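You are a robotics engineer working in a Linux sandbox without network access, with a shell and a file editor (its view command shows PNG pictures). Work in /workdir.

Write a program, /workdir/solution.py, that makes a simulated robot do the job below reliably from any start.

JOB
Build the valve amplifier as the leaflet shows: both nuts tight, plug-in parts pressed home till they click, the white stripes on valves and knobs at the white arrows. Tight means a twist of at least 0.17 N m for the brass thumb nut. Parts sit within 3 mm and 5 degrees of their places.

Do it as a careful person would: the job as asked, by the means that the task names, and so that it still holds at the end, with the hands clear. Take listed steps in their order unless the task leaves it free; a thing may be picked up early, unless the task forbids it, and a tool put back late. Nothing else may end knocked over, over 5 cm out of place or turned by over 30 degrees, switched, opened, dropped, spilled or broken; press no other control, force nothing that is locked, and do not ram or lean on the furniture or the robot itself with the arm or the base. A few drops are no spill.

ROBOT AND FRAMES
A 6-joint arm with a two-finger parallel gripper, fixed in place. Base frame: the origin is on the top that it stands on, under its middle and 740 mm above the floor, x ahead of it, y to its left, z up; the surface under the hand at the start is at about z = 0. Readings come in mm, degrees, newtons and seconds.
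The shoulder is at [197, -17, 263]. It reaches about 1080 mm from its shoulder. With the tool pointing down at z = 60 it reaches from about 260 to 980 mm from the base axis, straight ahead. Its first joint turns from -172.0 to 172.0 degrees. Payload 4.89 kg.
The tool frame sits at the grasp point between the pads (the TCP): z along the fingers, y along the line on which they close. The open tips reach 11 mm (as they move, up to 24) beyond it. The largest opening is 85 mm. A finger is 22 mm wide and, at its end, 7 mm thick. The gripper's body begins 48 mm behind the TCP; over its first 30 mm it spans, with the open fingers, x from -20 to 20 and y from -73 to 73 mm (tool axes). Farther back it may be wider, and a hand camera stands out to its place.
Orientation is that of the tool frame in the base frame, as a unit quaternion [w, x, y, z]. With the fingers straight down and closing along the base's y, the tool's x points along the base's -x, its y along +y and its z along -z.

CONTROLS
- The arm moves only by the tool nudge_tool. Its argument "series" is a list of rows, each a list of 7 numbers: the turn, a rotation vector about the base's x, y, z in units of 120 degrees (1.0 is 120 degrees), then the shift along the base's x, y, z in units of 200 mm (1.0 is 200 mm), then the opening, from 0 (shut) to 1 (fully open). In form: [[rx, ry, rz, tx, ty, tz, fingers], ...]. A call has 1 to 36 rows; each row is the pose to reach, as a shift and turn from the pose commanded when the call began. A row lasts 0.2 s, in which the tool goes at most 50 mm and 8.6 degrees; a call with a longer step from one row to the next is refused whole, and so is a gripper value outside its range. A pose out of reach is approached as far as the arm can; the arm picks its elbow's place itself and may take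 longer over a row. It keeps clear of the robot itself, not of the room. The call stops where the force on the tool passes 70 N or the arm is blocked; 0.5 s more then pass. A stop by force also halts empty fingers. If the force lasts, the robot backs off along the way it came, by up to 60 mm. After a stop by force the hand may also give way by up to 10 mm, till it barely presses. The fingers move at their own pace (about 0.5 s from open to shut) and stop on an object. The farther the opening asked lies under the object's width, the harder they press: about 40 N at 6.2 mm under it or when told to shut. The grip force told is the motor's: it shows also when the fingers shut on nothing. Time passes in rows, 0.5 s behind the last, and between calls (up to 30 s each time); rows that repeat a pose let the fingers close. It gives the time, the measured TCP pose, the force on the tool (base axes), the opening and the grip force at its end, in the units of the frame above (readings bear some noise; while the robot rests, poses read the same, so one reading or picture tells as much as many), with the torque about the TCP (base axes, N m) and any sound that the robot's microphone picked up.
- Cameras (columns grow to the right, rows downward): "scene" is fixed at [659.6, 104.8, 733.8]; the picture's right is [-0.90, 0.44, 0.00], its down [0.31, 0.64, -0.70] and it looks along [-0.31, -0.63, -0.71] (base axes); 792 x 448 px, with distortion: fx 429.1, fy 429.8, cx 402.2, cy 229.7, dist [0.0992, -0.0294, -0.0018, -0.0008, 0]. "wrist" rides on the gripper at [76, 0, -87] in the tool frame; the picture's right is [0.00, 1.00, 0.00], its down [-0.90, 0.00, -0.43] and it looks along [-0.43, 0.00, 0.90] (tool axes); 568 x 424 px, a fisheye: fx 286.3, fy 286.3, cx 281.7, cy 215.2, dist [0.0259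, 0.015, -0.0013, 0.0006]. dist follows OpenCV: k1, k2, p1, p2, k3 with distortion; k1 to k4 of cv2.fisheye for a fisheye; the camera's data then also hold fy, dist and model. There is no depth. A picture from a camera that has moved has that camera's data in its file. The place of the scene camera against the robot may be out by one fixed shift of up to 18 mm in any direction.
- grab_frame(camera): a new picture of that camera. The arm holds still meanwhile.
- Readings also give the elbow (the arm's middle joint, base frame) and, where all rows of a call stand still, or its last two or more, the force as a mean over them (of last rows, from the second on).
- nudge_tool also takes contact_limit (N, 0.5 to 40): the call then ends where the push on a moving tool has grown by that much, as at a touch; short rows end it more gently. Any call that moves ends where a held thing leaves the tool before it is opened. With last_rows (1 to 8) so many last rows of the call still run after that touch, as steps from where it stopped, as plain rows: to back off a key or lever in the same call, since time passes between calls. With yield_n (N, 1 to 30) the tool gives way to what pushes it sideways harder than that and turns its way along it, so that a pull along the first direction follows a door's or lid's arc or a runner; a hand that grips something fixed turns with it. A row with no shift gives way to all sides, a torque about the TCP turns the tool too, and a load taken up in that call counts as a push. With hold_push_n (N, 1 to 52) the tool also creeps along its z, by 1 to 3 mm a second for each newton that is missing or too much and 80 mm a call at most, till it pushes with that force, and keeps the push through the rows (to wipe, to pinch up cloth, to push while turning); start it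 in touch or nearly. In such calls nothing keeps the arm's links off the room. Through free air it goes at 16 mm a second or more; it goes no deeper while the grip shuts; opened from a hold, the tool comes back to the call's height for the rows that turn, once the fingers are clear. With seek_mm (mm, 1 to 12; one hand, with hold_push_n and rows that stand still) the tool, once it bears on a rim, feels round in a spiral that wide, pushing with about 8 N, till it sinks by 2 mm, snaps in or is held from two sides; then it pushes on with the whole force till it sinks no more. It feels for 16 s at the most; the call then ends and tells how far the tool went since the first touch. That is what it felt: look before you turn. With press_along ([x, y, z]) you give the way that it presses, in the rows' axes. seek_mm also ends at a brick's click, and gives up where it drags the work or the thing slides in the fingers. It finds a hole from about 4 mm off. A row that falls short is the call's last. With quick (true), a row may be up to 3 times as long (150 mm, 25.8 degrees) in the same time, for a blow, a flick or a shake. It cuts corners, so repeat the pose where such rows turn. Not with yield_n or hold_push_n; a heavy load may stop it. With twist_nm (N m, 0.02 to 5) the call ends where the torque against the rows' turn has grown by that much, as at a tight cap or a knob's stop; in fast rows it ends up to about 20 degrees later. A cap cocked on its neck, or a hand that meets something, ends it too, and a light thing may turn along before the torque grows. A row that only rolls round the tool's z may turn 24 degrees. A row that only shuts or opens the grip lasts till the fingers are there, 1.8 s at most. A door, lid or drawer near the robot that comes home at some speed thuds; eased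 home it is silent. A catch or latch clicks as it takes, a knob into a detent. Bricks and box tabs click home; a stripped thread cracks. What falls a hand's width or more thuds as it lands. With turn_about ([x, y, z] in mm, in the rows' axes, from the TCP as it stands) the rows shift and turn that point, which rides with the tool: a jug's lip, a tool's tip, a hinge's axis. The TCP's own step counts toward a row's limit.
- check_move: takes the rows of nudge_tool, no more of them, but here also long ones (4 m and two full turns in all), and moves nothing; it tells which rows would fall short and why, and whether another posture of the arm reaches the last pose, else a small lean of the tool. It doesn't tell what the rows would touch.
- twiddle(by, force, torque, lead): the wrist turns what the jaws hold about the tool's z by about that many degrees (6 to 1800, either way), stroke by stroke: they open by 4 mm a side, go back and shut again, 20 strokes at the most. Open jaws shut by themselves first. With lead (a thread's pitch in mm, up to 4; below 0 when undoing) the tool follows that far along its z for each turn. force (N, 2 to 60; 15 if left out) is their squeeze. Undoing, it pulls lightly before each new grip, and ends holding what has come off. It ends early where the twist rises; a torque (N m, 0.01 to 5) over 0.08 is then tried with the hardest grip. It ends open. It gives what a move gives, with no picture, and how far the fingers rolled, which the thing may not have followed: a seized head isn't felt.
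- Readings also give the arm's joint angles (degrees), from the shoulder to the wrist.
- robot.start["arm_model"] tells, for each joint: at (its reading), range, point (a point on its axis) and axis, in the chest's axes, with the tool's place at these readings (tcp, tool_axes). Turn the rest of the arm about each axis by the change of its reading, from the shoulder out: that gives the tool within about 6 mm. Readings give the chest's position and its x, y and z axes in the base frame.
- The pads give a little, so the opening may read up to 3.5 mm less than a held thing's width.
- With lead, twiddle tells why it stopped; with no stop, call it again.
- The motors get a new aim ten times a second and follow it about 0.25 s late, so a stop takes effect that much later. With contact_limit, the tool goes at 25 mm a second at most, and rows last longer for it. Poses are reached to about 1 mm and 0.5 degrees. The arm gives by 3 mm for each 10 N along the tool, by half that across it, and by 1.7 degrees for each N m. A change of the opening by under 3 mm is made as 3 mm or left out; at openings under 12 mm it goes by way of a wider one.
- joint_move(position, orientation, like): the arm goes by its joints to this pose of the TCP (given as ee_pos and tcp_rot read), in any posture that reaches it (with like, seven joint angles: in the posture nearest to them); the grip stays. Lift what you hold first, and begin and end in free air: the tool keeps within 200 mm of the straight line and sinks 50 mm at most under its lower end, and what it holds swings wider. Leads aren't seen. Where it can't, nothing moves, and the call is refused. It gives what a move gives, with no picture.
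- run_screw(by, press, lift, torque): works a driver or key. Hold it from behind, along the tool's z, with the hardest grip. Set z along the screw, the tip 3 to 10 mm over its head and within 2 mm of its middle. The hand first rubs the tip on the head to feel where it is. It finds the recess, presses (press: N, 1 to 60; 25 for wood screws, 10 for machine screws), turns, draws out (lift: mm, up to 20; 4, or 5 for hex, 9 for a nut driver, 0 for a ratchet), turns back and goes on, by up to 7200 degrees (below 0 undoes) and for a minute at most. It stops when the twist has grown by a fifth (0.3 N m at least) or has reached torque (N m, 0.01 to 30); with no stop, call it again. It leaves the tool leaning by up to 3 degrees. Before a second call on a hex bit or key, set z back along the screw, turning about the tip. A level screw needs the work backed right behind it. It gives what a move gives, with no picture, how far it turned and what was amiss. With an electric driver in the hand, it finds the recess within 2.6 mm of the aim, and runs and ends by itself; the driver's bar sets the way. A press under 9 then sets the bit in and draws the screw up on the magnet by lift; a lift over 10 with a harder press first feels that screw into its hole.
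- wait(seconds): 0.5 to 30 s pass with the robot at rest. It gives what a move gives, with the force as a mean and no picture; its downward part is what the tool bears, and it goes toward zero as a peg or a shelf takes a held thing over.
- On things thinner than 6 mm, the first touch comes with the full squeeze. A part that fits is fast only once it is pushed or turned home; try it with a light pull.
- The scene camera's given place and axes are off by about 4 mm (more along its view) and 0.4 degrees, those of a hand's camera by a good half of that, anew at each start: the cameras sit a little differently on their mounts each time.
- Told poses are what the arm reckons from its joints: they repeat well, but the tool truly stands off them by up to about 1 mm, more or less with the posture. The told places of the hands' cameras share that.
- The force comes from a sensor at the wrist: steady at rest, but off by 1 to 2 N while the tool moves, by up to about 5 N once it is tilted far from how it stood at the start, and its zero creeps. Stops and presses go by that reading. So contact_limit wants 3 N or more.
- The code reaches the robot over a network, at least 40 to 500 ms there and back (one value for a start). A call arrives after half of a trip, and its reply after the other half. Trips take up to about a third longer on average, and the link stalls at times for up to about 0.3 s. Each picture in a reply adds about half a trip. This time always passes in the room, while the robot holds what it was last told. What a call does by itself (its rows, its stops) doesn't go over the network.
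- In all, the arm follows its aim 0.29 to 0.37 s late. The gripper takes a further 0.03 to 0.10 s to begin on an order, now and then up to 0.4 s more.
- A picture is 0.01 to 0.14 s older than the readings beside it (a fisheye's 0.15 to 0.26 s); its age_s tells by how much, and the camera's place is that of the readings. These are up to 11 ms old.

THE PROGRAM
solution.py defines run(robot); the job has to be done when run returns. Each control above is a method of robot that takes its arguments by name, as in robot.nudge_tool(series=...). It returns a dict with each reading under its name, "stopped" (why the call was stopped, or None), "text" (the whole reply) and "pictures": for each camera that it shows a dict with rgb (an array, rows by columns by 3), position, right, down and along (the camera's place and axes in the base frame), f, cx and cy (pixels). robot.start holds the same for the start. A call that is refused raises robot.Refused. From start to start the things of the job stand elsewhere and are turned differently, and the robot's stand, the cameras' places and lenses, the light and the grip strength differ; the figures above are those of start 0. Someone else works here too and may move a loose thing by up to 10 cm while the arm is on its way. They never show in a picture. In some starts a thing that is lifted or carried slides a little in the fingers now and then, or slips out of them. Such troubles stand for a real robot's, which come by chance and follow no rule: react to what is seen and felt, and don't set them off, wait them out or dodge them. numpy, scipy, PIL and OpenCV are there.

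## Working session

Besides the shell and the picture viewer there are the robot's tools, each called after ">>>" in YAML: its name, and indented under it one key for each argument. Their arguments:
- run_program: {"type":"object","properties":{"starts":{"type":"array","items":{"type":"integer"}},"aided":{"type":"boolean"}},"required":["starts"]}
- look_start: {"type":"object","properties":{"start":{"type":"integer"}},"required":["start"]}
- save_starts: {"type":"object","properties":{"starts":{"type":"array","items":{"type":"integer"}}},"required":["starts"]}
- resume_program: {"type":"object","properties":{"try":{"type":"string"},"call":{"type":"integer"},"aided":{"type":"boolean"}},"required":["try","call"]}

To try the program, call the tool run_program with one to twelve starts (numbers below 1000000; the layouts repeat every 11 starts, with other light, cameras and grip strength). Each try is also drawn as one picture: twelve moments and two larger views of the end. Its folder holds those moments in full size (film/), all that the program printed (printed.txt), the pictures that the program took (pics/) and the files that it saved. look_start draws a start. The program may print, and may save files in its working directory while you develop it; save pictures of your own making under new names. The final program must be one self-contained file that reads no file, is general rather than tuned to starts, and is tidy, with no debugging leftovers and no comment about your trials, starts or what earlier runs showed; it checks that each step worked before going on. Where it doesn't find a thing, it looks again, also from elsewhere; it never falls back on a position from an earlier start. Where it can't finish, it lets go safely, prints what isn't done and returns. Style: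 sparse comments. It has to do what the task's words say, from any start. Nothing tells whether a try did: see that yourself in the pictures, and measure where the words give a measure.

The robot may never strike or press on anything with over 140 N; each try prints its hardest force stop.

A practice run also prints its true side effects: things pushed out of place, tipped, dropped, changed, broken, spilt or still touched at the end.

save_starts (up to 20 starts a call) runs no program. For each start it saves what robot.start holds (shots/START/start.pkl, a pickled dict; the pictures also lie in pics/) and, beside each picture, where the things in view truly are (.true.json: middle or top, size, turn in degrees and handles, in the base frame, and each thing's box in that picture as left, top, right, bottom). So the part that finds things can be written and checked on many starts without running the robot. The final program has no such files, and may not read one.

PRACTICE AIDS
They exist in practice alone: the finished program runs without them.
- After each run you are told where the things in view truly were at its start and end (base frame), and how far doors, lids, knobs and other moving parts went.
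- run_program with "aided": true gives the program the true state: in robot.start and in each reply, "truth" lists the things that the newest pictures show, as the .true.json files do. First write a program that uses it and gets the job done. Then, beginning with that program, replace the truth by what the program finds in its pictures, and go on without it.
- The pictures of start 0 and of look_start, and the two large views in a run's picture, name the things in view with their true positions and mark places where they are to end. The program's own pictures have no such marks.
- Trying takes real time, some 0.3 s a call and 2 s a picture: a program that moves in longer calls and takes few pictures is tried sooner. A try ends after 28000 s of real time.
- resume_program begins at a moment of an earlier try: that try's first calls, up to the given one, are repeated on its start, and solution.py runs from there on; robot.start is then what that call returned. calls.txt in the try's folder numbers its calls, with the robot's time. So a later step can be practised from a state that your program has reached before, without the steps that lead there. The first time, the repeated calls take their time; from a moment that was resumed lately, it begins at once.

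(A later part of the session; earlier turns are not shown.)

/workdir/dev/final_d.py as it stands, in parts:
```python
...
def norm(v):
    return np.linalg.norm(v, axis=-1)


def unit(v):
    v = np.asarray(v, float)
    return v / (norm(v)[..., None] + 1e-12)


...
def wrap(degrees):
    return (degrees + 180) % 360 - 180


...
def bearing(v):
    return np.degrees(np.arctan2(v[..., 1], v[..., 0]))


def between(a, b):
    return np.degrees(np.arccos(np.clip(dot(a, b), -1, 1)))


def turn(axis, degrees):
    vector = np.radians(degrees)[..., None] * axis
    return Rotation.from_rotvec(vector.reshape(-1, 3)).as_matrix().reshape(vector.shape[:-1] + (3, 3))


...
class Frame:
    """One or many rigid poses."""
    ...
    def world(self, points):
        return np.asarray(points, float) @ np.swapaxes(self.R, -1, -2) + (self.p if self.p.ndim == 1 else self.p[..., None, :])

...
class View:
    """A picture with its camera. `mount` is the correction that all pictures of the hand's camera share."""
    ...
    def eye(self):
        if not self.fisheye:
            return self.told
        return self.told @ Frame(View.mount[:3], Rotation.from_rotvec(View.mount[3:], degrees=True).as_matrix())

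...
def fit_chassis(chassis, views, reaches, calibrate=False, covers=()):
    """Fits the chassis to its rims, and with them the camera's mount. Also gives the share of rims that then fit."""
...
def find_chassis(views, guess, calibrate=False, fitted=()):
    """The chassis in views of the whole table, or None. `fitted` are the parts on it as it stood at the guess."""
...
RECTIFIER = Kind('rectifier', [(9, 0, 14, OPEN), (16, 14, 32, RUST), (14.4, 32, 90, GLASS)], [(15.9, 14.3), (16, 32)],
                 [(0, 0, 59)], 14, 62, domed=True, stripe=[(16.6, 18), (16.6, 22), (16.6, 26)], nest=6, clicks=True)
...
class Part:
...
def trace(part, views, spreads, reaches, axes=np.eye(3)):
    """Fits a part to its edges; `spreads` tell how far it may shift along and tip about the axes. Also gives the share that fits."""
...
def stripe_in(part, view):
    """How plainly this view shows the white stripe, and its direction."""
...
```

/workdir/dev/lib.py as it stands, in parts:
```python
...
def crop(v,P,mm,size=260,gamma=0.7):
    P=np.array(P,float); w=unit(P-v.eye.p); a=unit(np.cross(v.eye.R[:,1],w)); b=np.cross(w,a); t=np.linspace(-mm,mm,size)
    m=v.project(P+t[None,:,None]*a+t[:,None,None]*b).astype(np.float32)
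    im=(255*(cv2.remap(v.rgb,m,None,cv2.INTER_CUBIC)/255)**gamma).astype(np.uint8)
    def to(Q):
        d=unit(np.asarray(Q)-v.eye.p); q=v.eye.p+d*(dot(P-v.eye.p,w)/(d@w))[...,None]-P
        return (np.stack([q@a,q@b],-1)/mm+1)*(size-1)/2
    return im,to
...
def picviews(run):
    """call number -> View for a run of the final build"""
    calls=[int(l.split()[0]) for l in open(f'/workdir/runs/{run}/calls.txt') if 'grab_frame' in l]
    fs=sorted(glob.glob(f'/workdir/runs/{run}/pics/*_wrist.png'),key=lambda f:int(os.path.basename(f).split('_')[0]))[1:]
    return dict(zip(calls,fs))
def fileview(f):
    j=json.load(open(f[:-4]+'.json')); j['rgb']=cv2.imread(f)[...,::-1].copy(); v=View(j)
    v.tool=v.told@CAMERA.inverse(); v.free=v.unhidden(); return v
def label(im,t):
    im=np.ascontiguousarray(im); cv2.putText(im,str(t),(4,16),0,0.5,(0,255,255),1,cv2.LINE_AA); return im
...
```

```bash
cd /workdir && sed -n 372,416p src/m_job.py && cat > /tmp/m4.py <<'E'
exec(open('/workdir/dev/lib.py').read()); log=lambda *a:None
CH={77003:(302,-439,-4),77009:(425,-500,5),77010:(284,-519,-176),77004:(349,-532,-162)}
rows=[]
for k,(x,y,a) in CH.items():
    run=f'043_start{k}'; D=picviews(run); cs=sorted(D); View.mount=np.zeros(6)
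    V=[fileview(D[c]) for c in cs[1:21]]
    ch=find_chassis(V[:14],Frame([x,y,0],turn(Z,float(a))),calibrate=True); ch,_=fit_chassis(ch,V,(4,2,1.5),True)
    true=Frame(ch.p,turn(Z,float(a))); arrow=-true.R[:,1]
    rect=Part(RECTIFIER,ch.world(RECTIFIER.seats[0])); res=[]
    for c in cs[-110:]:
        v=fileview(D[c]); s=v.eye.p-rect.middle
        if norm(s)<420 and between(unit(s*[1,1,0]),arrow)<60 and between(unit(s),Z)>15:
            try:
                p,share=trace(rect,[v],np.array([1.5,1.5,2,0.1,0.1,0.1]),(3,2,1.5)); st,w=stripe_in(p,v)
            except Exception as e: continue
            if share>0.3 and st>0.18: res.append((c,round(wrap(bearing(w)-bearing(arrow)),1),int(norm(s)),int(between(unit(s*[1,1,0]),arrow)),round(share,2),round(st,2),v))
    print(k,[tuple(float(t) for t in r[:-1]) for r in res])
    best=sorted(res,key=lambda r:r[2]+3*r[3])[:5]
    ims=[label(crop(r[-1],rect.foot+22*Z,40,260)[0],f'{k} {r[0]} {r[1]}') for r in best]
    while len(ims)<5: ims.append(np.zeros((260,260,3),np.uint8))
    rows.append(np.hstack(ims))
cv2.imwrite('/tmp/w4.png',np.vstack(rows)[...,::-1])
E
timeout 550 python3 /tmp/m4.py
```

```text
            log('  pressed', arm.push, arm.heard)  #dbg
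        if not self.is_home(seat):
            self.chassis_in_doubt = True
            raise Setback(f'the {self.held.kind.name} does not go home')

    def press_in_line(self, seat, play=STRIPE_PLAY):
        """Turns the stripe to the arrow and presses. A valve that has clicked turns only once it is drawn up again."""
        arm, kind = self.arm, self.held.kind
        for _ in range(5):
            arm.relax()
            view = arm.look()
            part = self.held.moved(view.tool)
            part.foot[2] = max(part.foot[2], seat.p[2])
            part.stripe = held_stripe(part, view)
            self.held, error = part.moved(view.tool.inverse()), wrap(bearing(seat.R[:, 0]) - bearing(part.stripe))
            log('  error', error, show(part), self.clicked())  #dbg
            if self.clicked() and abs(error) < (play if kind.domed else 0.75 * play):
                return
            if self.clicked() and kind.domed:
                arm.line(arm.pose.shifted(12 * Z), 2)
            if abs(error) > 1:
                arm.line(Frame(part.foot, turn(Z, error)) @ Frame(-part.foot) @ arm.pose, rest=2)
            self.press(seat)
        print(f'The stripe on a {kind.name} may be off its arrow.')

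    def check_stripe(self, seat):
        """Looks at the valve just fitted from the side of its arrow, and seats it again if its stripe is off."""
        bench, arrow = self.bench, seat.R[:, 0]
        for _ in range(3):
            valve = Part(bench.fitted[-1].kind, seat.p)
            valve.stripe = find_stripe(valve, [self.look_at(seat.p + 22 * Z, 42, 175, without=bench.fitted[-1], side=arrow)])
            log('front', None if valve.stripe is None else wrap(bearing(valve.stripe) - bearing(arrow)), bearing(arrow), show(valve), wrap(bearing((self.arm.pose @ CAMERA).p - seat.p) - bearing(arrow)))  #dbg
            if valve.stripe is None or between(valve.stripe, arrow) < STRIPE_PLAY:
                return
            grasp = plan_direct(self.arm, bench, valve, seat)[1]
            if grasp is None:
                break
            self.reach_for(valve, grasp)
            self.take_hold(valve)
            fitted = bench.fitted.pop()
            self.press_in_line(seat, 0.6 * STRIPE_PLAY)
            bench.fitted.append(fitted)
            self.let_go()
        print(f'The stripe on a {valve.kind.name} may be off its arrow.')

77003 [(459.0, 0.8, 147.0, 3.0, 0.53, 0.92), (508.0, 6.7, 174.0, 40.0, 0.42, 0.32), (513.0, 6.9, 156.0, 40.0, 0.41, 0.45), (521.0, 6.1, 155.0, 40.0, 0.45, 0.67), (527.0, 5.2, 204.0, 31.0, 0.46, 0.68), (593.0, -2.9, 184.0, 36.0, 0.5, 0.59), (701.0, 1.3, 411.0, 19.0, 0.6, 0.69), (761.0, 2.3, 380.0, 22.0, 0.58, 0.82)]
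77009 [(490.0, 0.4, 147.0, 4.0, 0.38, 0.79), (512.0, 3.6, 258.0, 36.0, 0.41, 0.25), (514.0, 3.6, 175.0, 36.0, 0.33, 0.7), (519.0, 1.6, 159.0, 36.0, 0.37, 0.72), (527.0, 1.6, 158.0, 36.0, 0.34, 0.77), (533.0, 4.8, 198.0, 25.0, 0.48, 0.53), (580.0, -2.8, 205.0, 32.0, 0.36, 0.24)]
77010 [(385.0, -1.1, 135.0, 9.0, 0.45, 1.15), (391.0, -0.2, 152.0, 4.0, 0.34, 1.2), (399.0, -3.6, 299.0, 9.0, 0.61, 0.94), (401.0, -3.3, 298.0, 8.0, 0.55, 0.92), (408.0, -4.1, 301.0, 31.0, 0.62, 0.81), (441.0, -6.5, 257.0, 34.0, 0.48, 0.28), (443.0, -1.0, 175.0, 34.0, 0.49, 0.39), (446.0, 0.2, 157.0, 34.0, 0.42, 0.5), (454.0, 0.3, 157.0, 34.0, 0.45, 0.45), (460.0, -0.1, 199.0, 25.0, 0.46, 0.59), (462.0, -1.5, 263.0, 13.0, 0.39, 0.93), (467.0, 3.5, 130.0, 39.0, 0.47, 0.37), (506.0, 1.7, 257.0, 36.0, 0.51, 0.37), (508.0, -2.0, 175.0, 36.0, 0.51, 0.64), (513.0, -0.8, 159.0, 36.0, 0.54, 0.88), (522.0, -1.4, 159.0, 36.0, 0.56, 0.86), (528.0, -0.9, 206.0, 32.0, 0.37, 0.68), (530.0, 0.1, 310.0, 8.0, 0.6, 0.88), (545.0, 0.9, 256.0, 15.0, 0.42, 0.27), (562.0, 0.3, 371.0, 3.0, 0.6, 0.82), (578.0, -4.6, 253.0, 9.0, 0.44, 0.52), (596.0, -1.8, 346.0, 7.0, 0.49, 0.87), (637.0, -2.6, 231.0, 9.0, 0.4, 0.66), (648.0, 0.2, 305.0, 23.0, 0.51, 0.83)]
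77004 [(380.0, 1.4, 143.0, 0.0, 0.39, 0.63), (388.0, -0.3, 142.0, 0.0, 0.41, 0.66), (394.0, 0.4, 151.0, 4.0, 0.44, 1.09), (445.0, -5.6, 259.0, 34.0, 0.45, 0.28), (447.0, -2.0, 177.0, 34.0, 0.33, 0.64), (452.0, 0.8, 159.0, 33.0, 0.43, 0.7), (461.0, 1.9, 159.0, 33.0, 0.48, 0.65), (467.0, 1.5, 203.0, 25.0, 0.43, 0.71), (529.0, -0.6, 180.0, 40.0, 0.52, 0.47), (534.0, -0.7, 160.0, 39.0, 0.58, 0.52), (543.0, -0.2, 159.0, 39.0, 0.61, 0.57), (549.0, 0.3, 209.0, 31.0, 0.39, 0.8), (567.0, 3.8, 258.0, 15.0, 0.41, 0.34), (602.0, -2.6, 253.0, 14.0, 0.46, 0.68), (604.0, 1.9, 190.0, 13.0, 0.36, 1.01), (621.0, 3.5, 340.0, 4.0, 0.58, 0.84), (637.0, 3.1, 237.0, 15.0, 0.41, 0.39)]
```

View /tmp/w4.png

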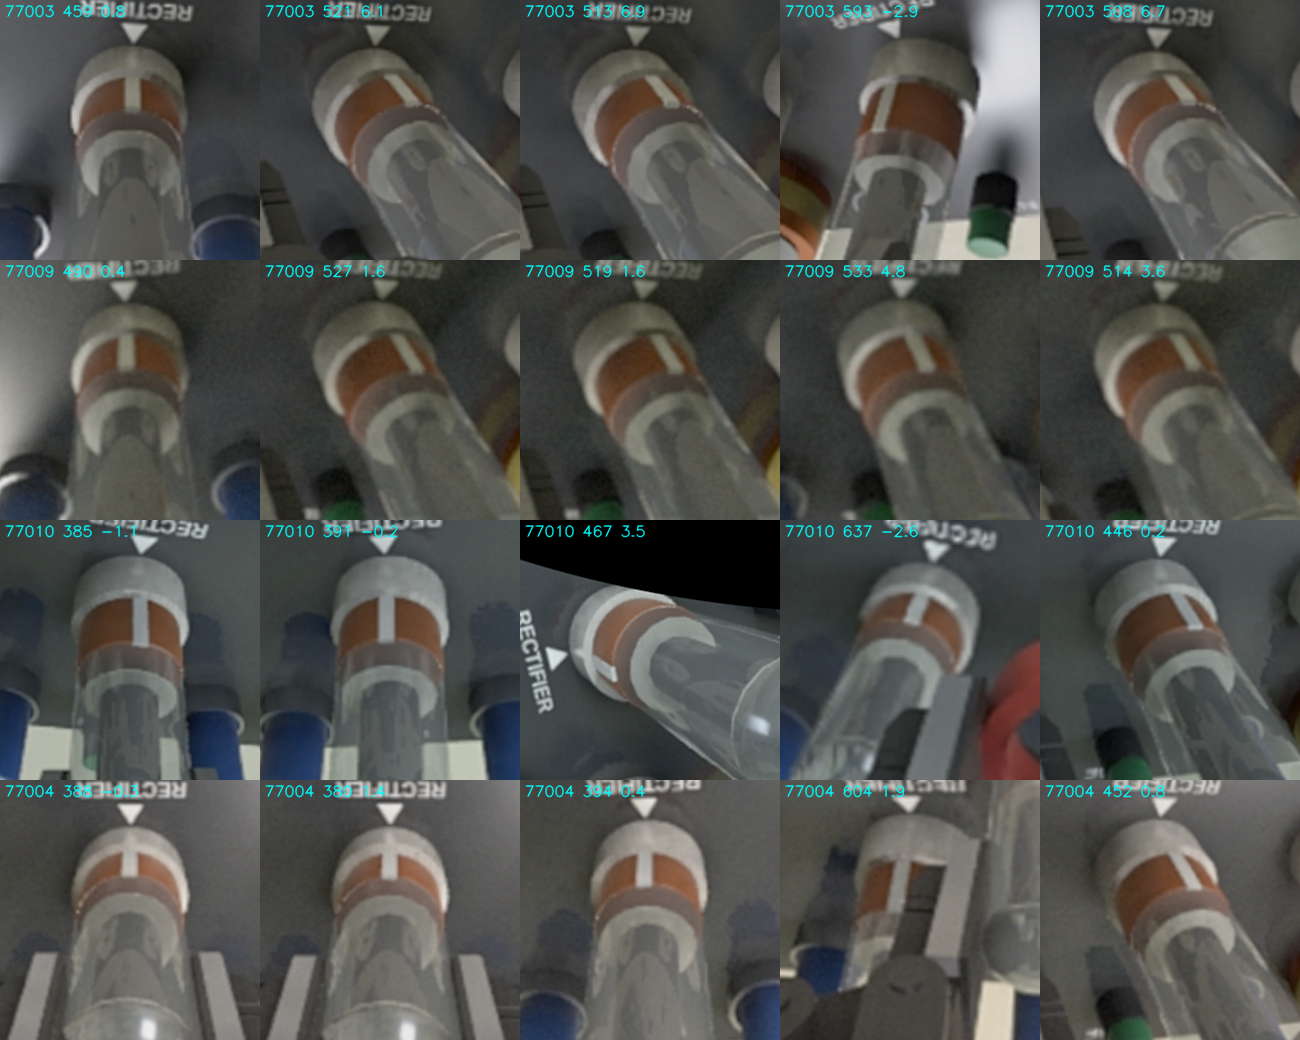

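```bash
cd /workdir && sed -n 417,505p src/m_job.py && cat > /tmp/m5.py <<'E'
exec(open('/workdir/dev/lib.py').read())
for k in (77003,77008):
    D=picviews(f'043_start{k}'); cs=sorted(D)[14:]
    ims=[]
    for c in cs:
        im=cv2.imread(D[c]); im=cv2.resize(im[110:424,110:460],(128,115),interpolation=cv2.INTER_AREA); cv2.putText(im,str(c),(2,12),0,0.42,(0,255,255),1); ims.append(im)
    while len(ims)%15: ims.append(0*ims[0])
    cv2.imwrite(f'/tmp/sheet{k}.png',np.vstack([np.hstack(ims[i:i+15]) for i in range(0,len(ims),15)]))
E
python3 /tmp/m5.py
```

```text
    def tighten(self, seat):
        arm, rolled = self.arm, 0
        if abs(self.left(seat) - NUT.mouth) > 4:
            raise Setback('the thumb nut does not meet its stud')
        for _ in range(5):
            rolled += arm.order('twiddle', by=1800, lead=NUT_LEAD, torque=NUT_TORQUE, force=15)['fingers rolled']
            log('twiddle', rolled, arm.pose.p, arm.opening, arm.stopped)  #dbg
            if arm.stopped or rolled > 9 * 360:
                break
        if 'torque' not in (arm.stopped or '') or rolled < 3 * 360:
            arm.order('twiddle', by=-360 - min(rolled, 720), lead=-NUT_LEAD, force=40)
            arm.grip(0)
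            raise Setback('the thumb nut does not run down its stud')

    def recover(self):
        """Gets the hand empty and clear after a setback."""
        arm, held = self.arm, self.held
        if held and self.grips():
            with suppress(Setback):
                arm.relax()
                if arm.feel(arm.pose.shifted(18 * Z), 12 if held.kind is NUT else 30) < 5:
                    arm.line(lifted(arm.pose, self.bench.skyline(arm.pose.p), arm.load), 12)
                    self.check_hold()
                    place = plan_aside(arm, self.bench, None, self.grasp, free_spots(self.bench, None))[1]
                    if place:
                        self.set_down(place)
        held, where = self.held, arm.pose.p
        if self.grasp:
            self.let_go()
        if held:
            self.hunt([held.kind], where)

    def fit(self, kind, spot):
        bench, staged, count, self.sweeps = self.bench, 0, len(self.bench.fitted), 0
        for _ in range(20):
            if self.sweeps == SWEEPS and not bench.loose(kind):
                break
            try:
                if self.chassis_in_doubt:
                    self.measure_chassis()
                part = self.locate(kind)
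                grasp, place, direct = self.plan(part, bench.chassis @ Frame(spot, turn(Z, -90.0)), staged)
                if grasp is None:
                    self.draw_out(part)
                    continue
                self.pick(part, grasp)
                (self.insert if direct else self.set_down)(place)
                staged += 1
            except Setback as setback:
                log('SETBACK', setback, '|', self.arm.stopped, self.arm.pose.p)  #dbg
                print(f'Trying again: {setback}.')
                with suppress(Setback):
                    self.recover()
            if len(bench.fitted) > count:
                view = self.arm.look()  #dbg
                seen, share = trace(bench.fitted[-1], [view], np.array([0.3, 0.3, 3, 0.1, 0.1, 0.1]), (4, 2))  #dbg
                stripe = find_stripe(bench.fitted[-1], [view]) if kind.stripe else None  #dbg
                log('after', show(seen), seen.foot - bench.fitted[-1].foot, share, None if stripe is None else wrap(bearing(stripe) - bearing(-bench.chassis.R[:, 1])), 'want y', bearing(bench.chassis.R[:, 0]) - 90)  #dbg
                return
        raise Setback(f'the {kind.name} could not be fitted')

    def build(self):
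        self.get_bearings()
        for kind in STEPS:
            for spot in kind.seats:
                self.fit(kind, spot)

    def stand_clear(self):
        arm = self.arm
        with suppress(Setback):
            if self.grasp:
                self.let_go()
            arm.asked = 85
            if self.bench:
                arm.travel(viewpoint(arm, self.bench.obstacles(), self.bench.chassis.world([0, 0, 70]), 25, 330), self.obstacles())

    def undone(self):
        fitted = [part.kind for part in self.bench.fitted] if self.bench else []
        return [kind.name for kind in STEPS for _ in kind.seats[fitted.count(kind):]]


def run(robot):
    builder = Builder(robot)
    try:
        builder.build()
    except Setback as setback:
        print(f'Stopped: {setback}. Not fitted: {", ".join(builder.undone())}.')
    builder.stand_clear()
```

View /tmp/sheet77003.png

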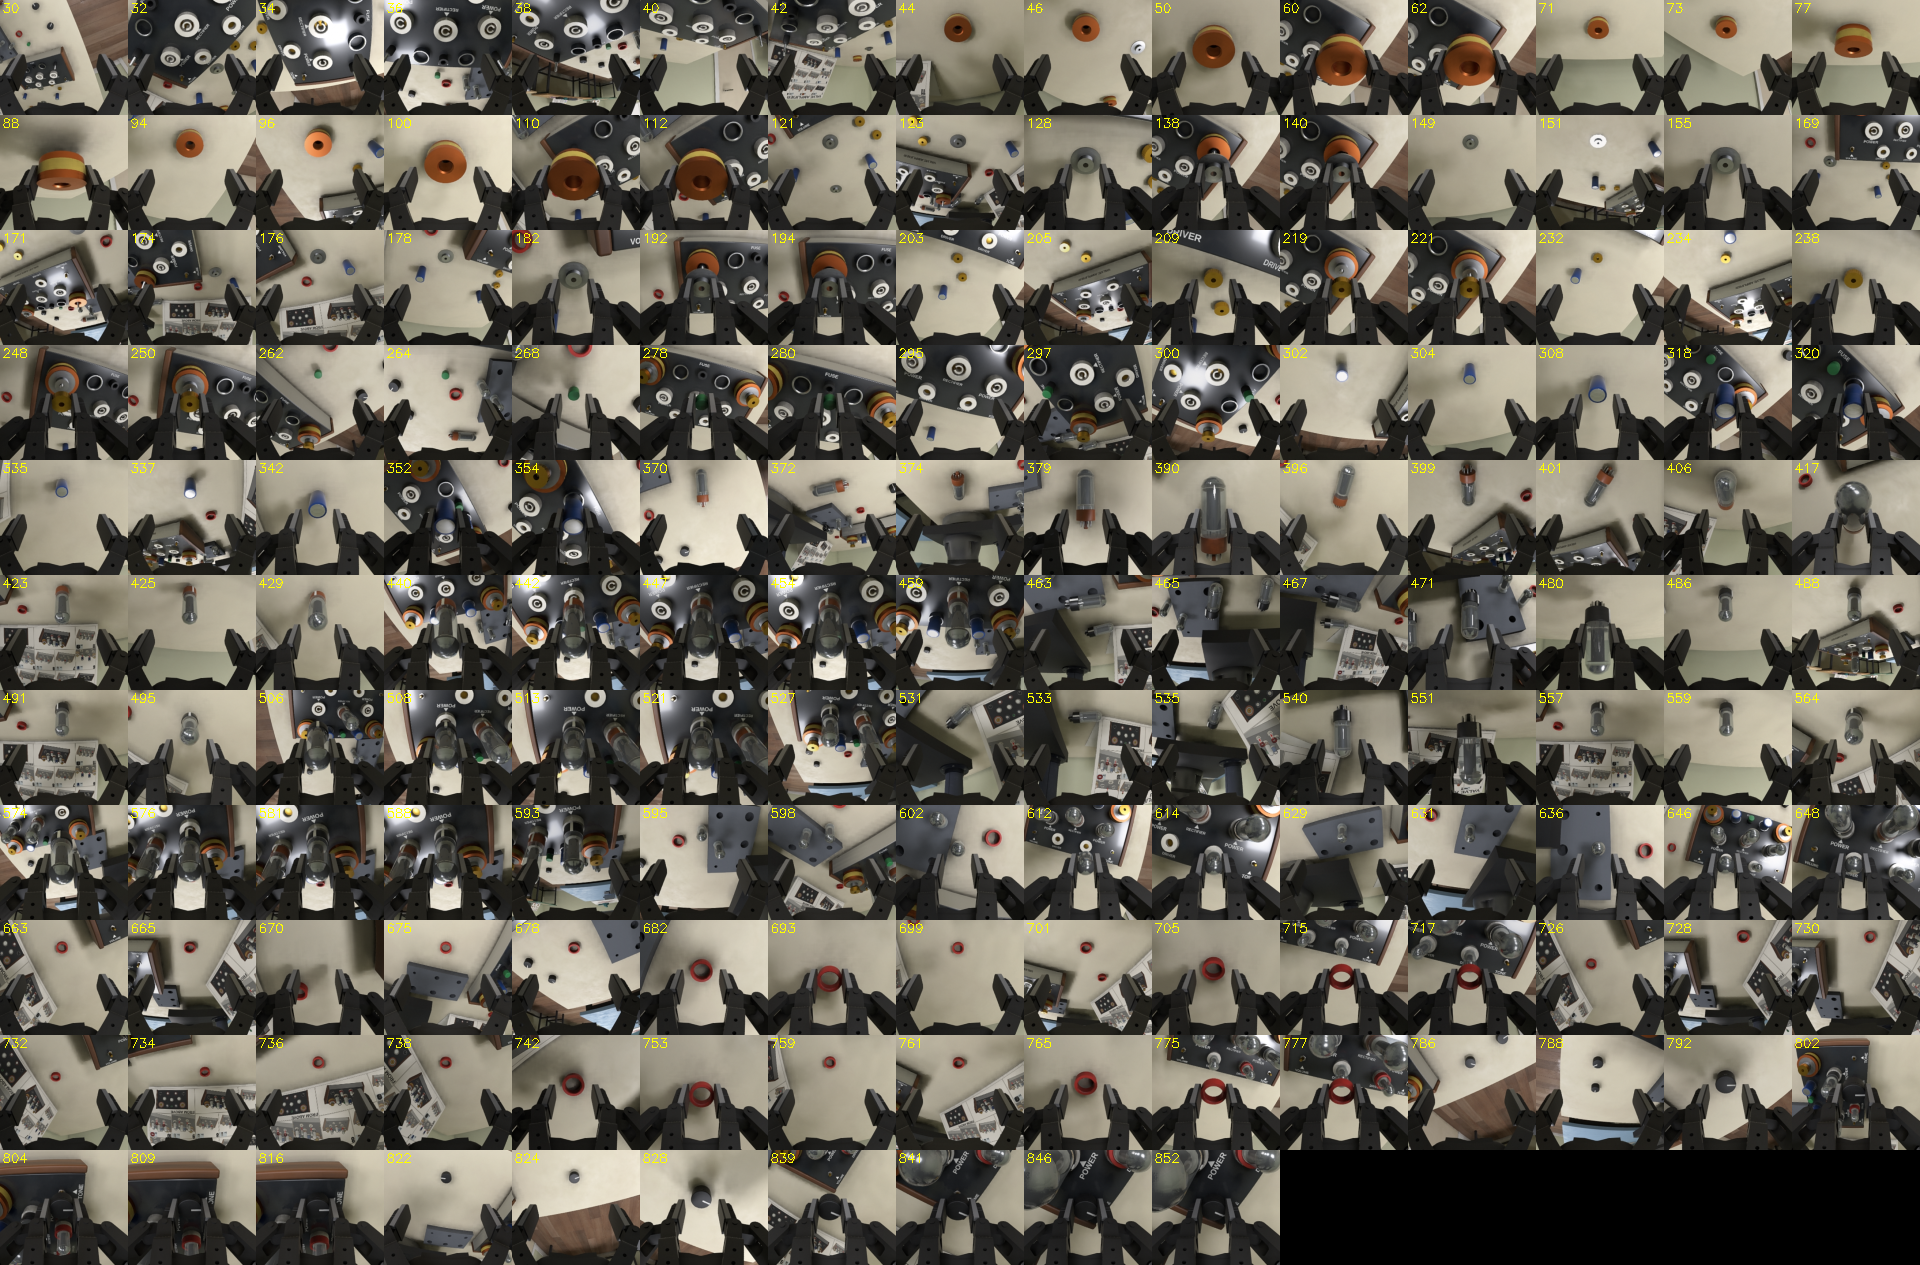

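View /tmp/sheet77008.png

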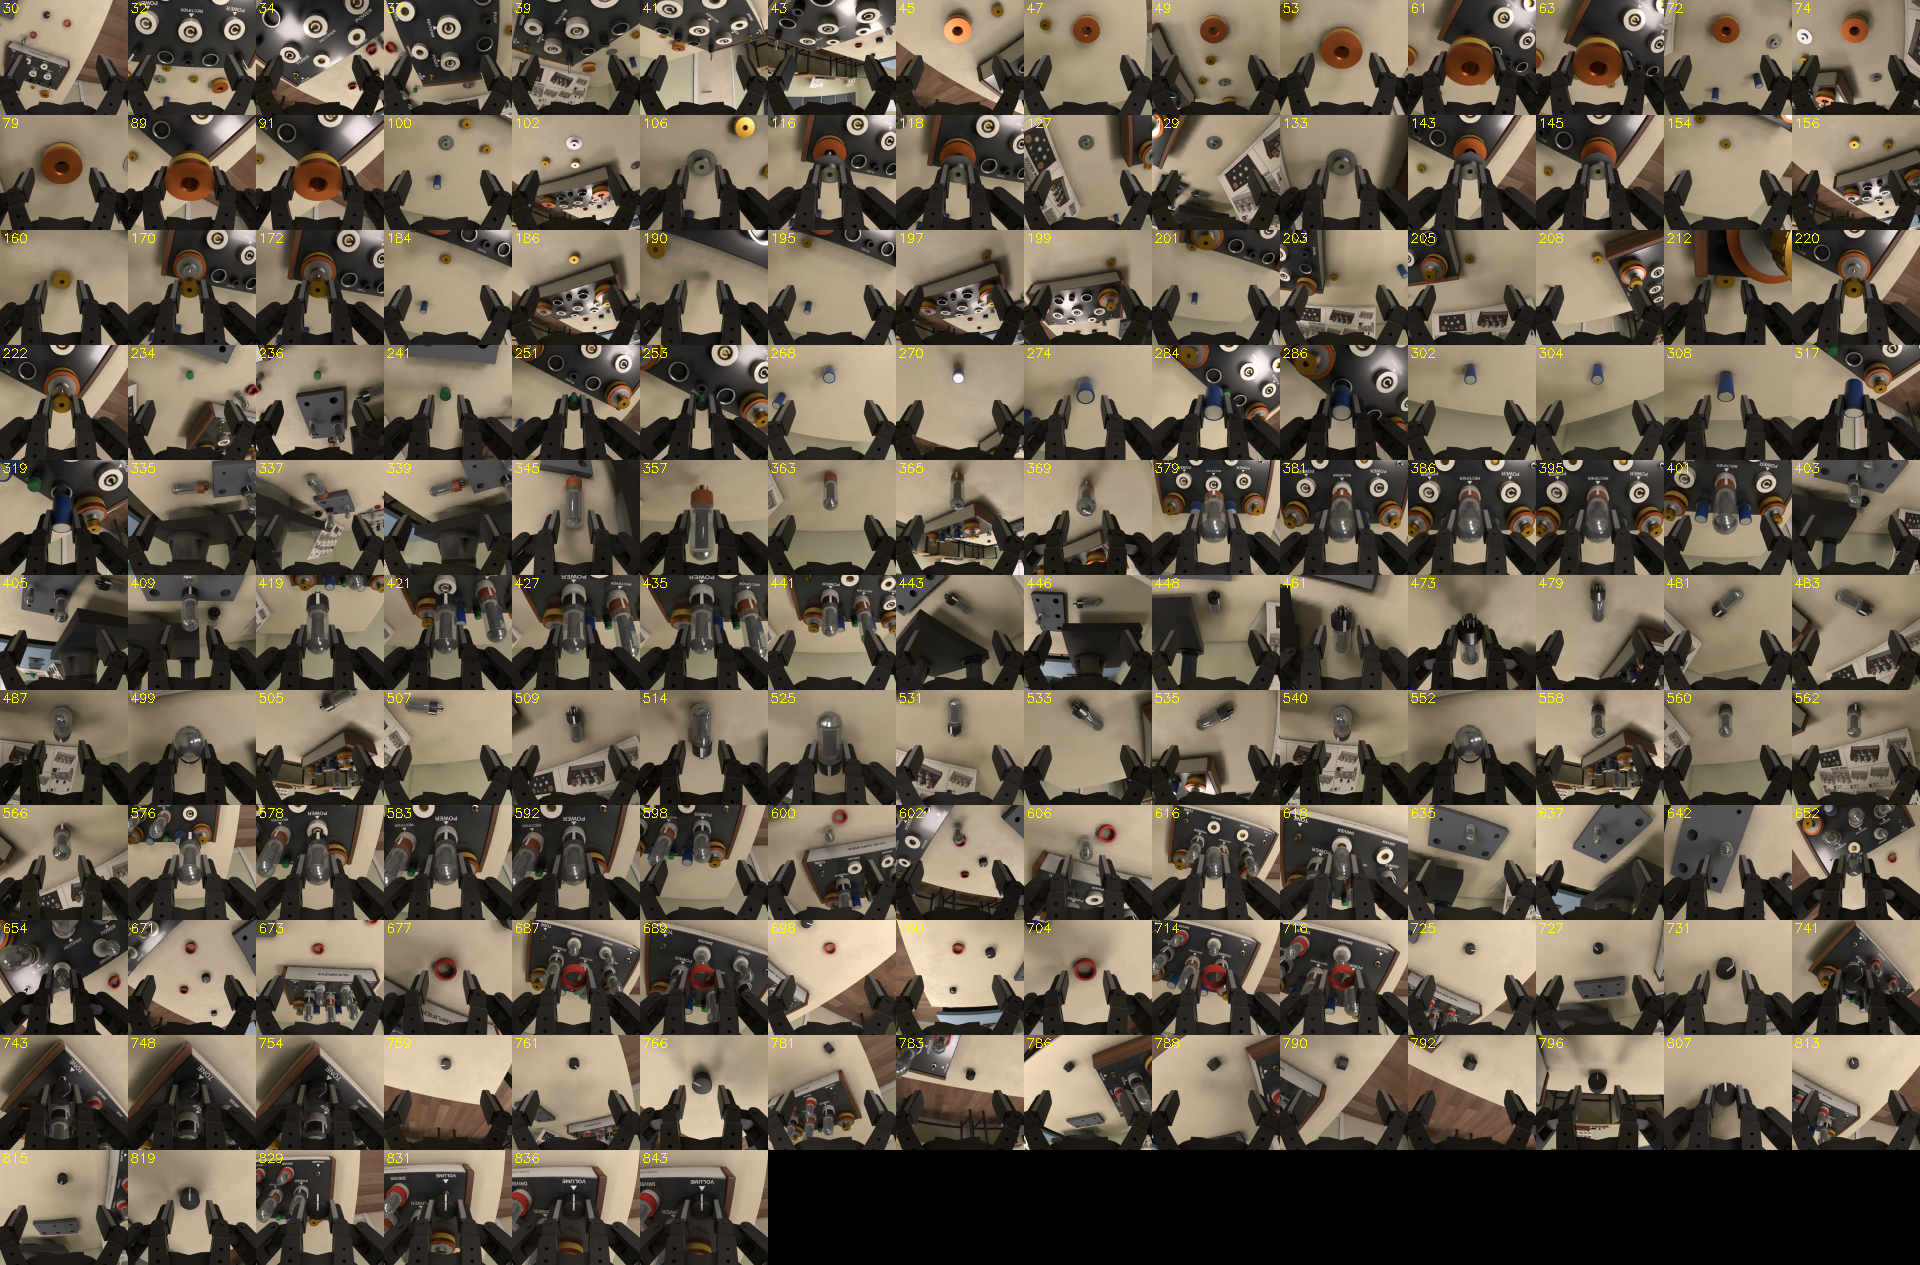

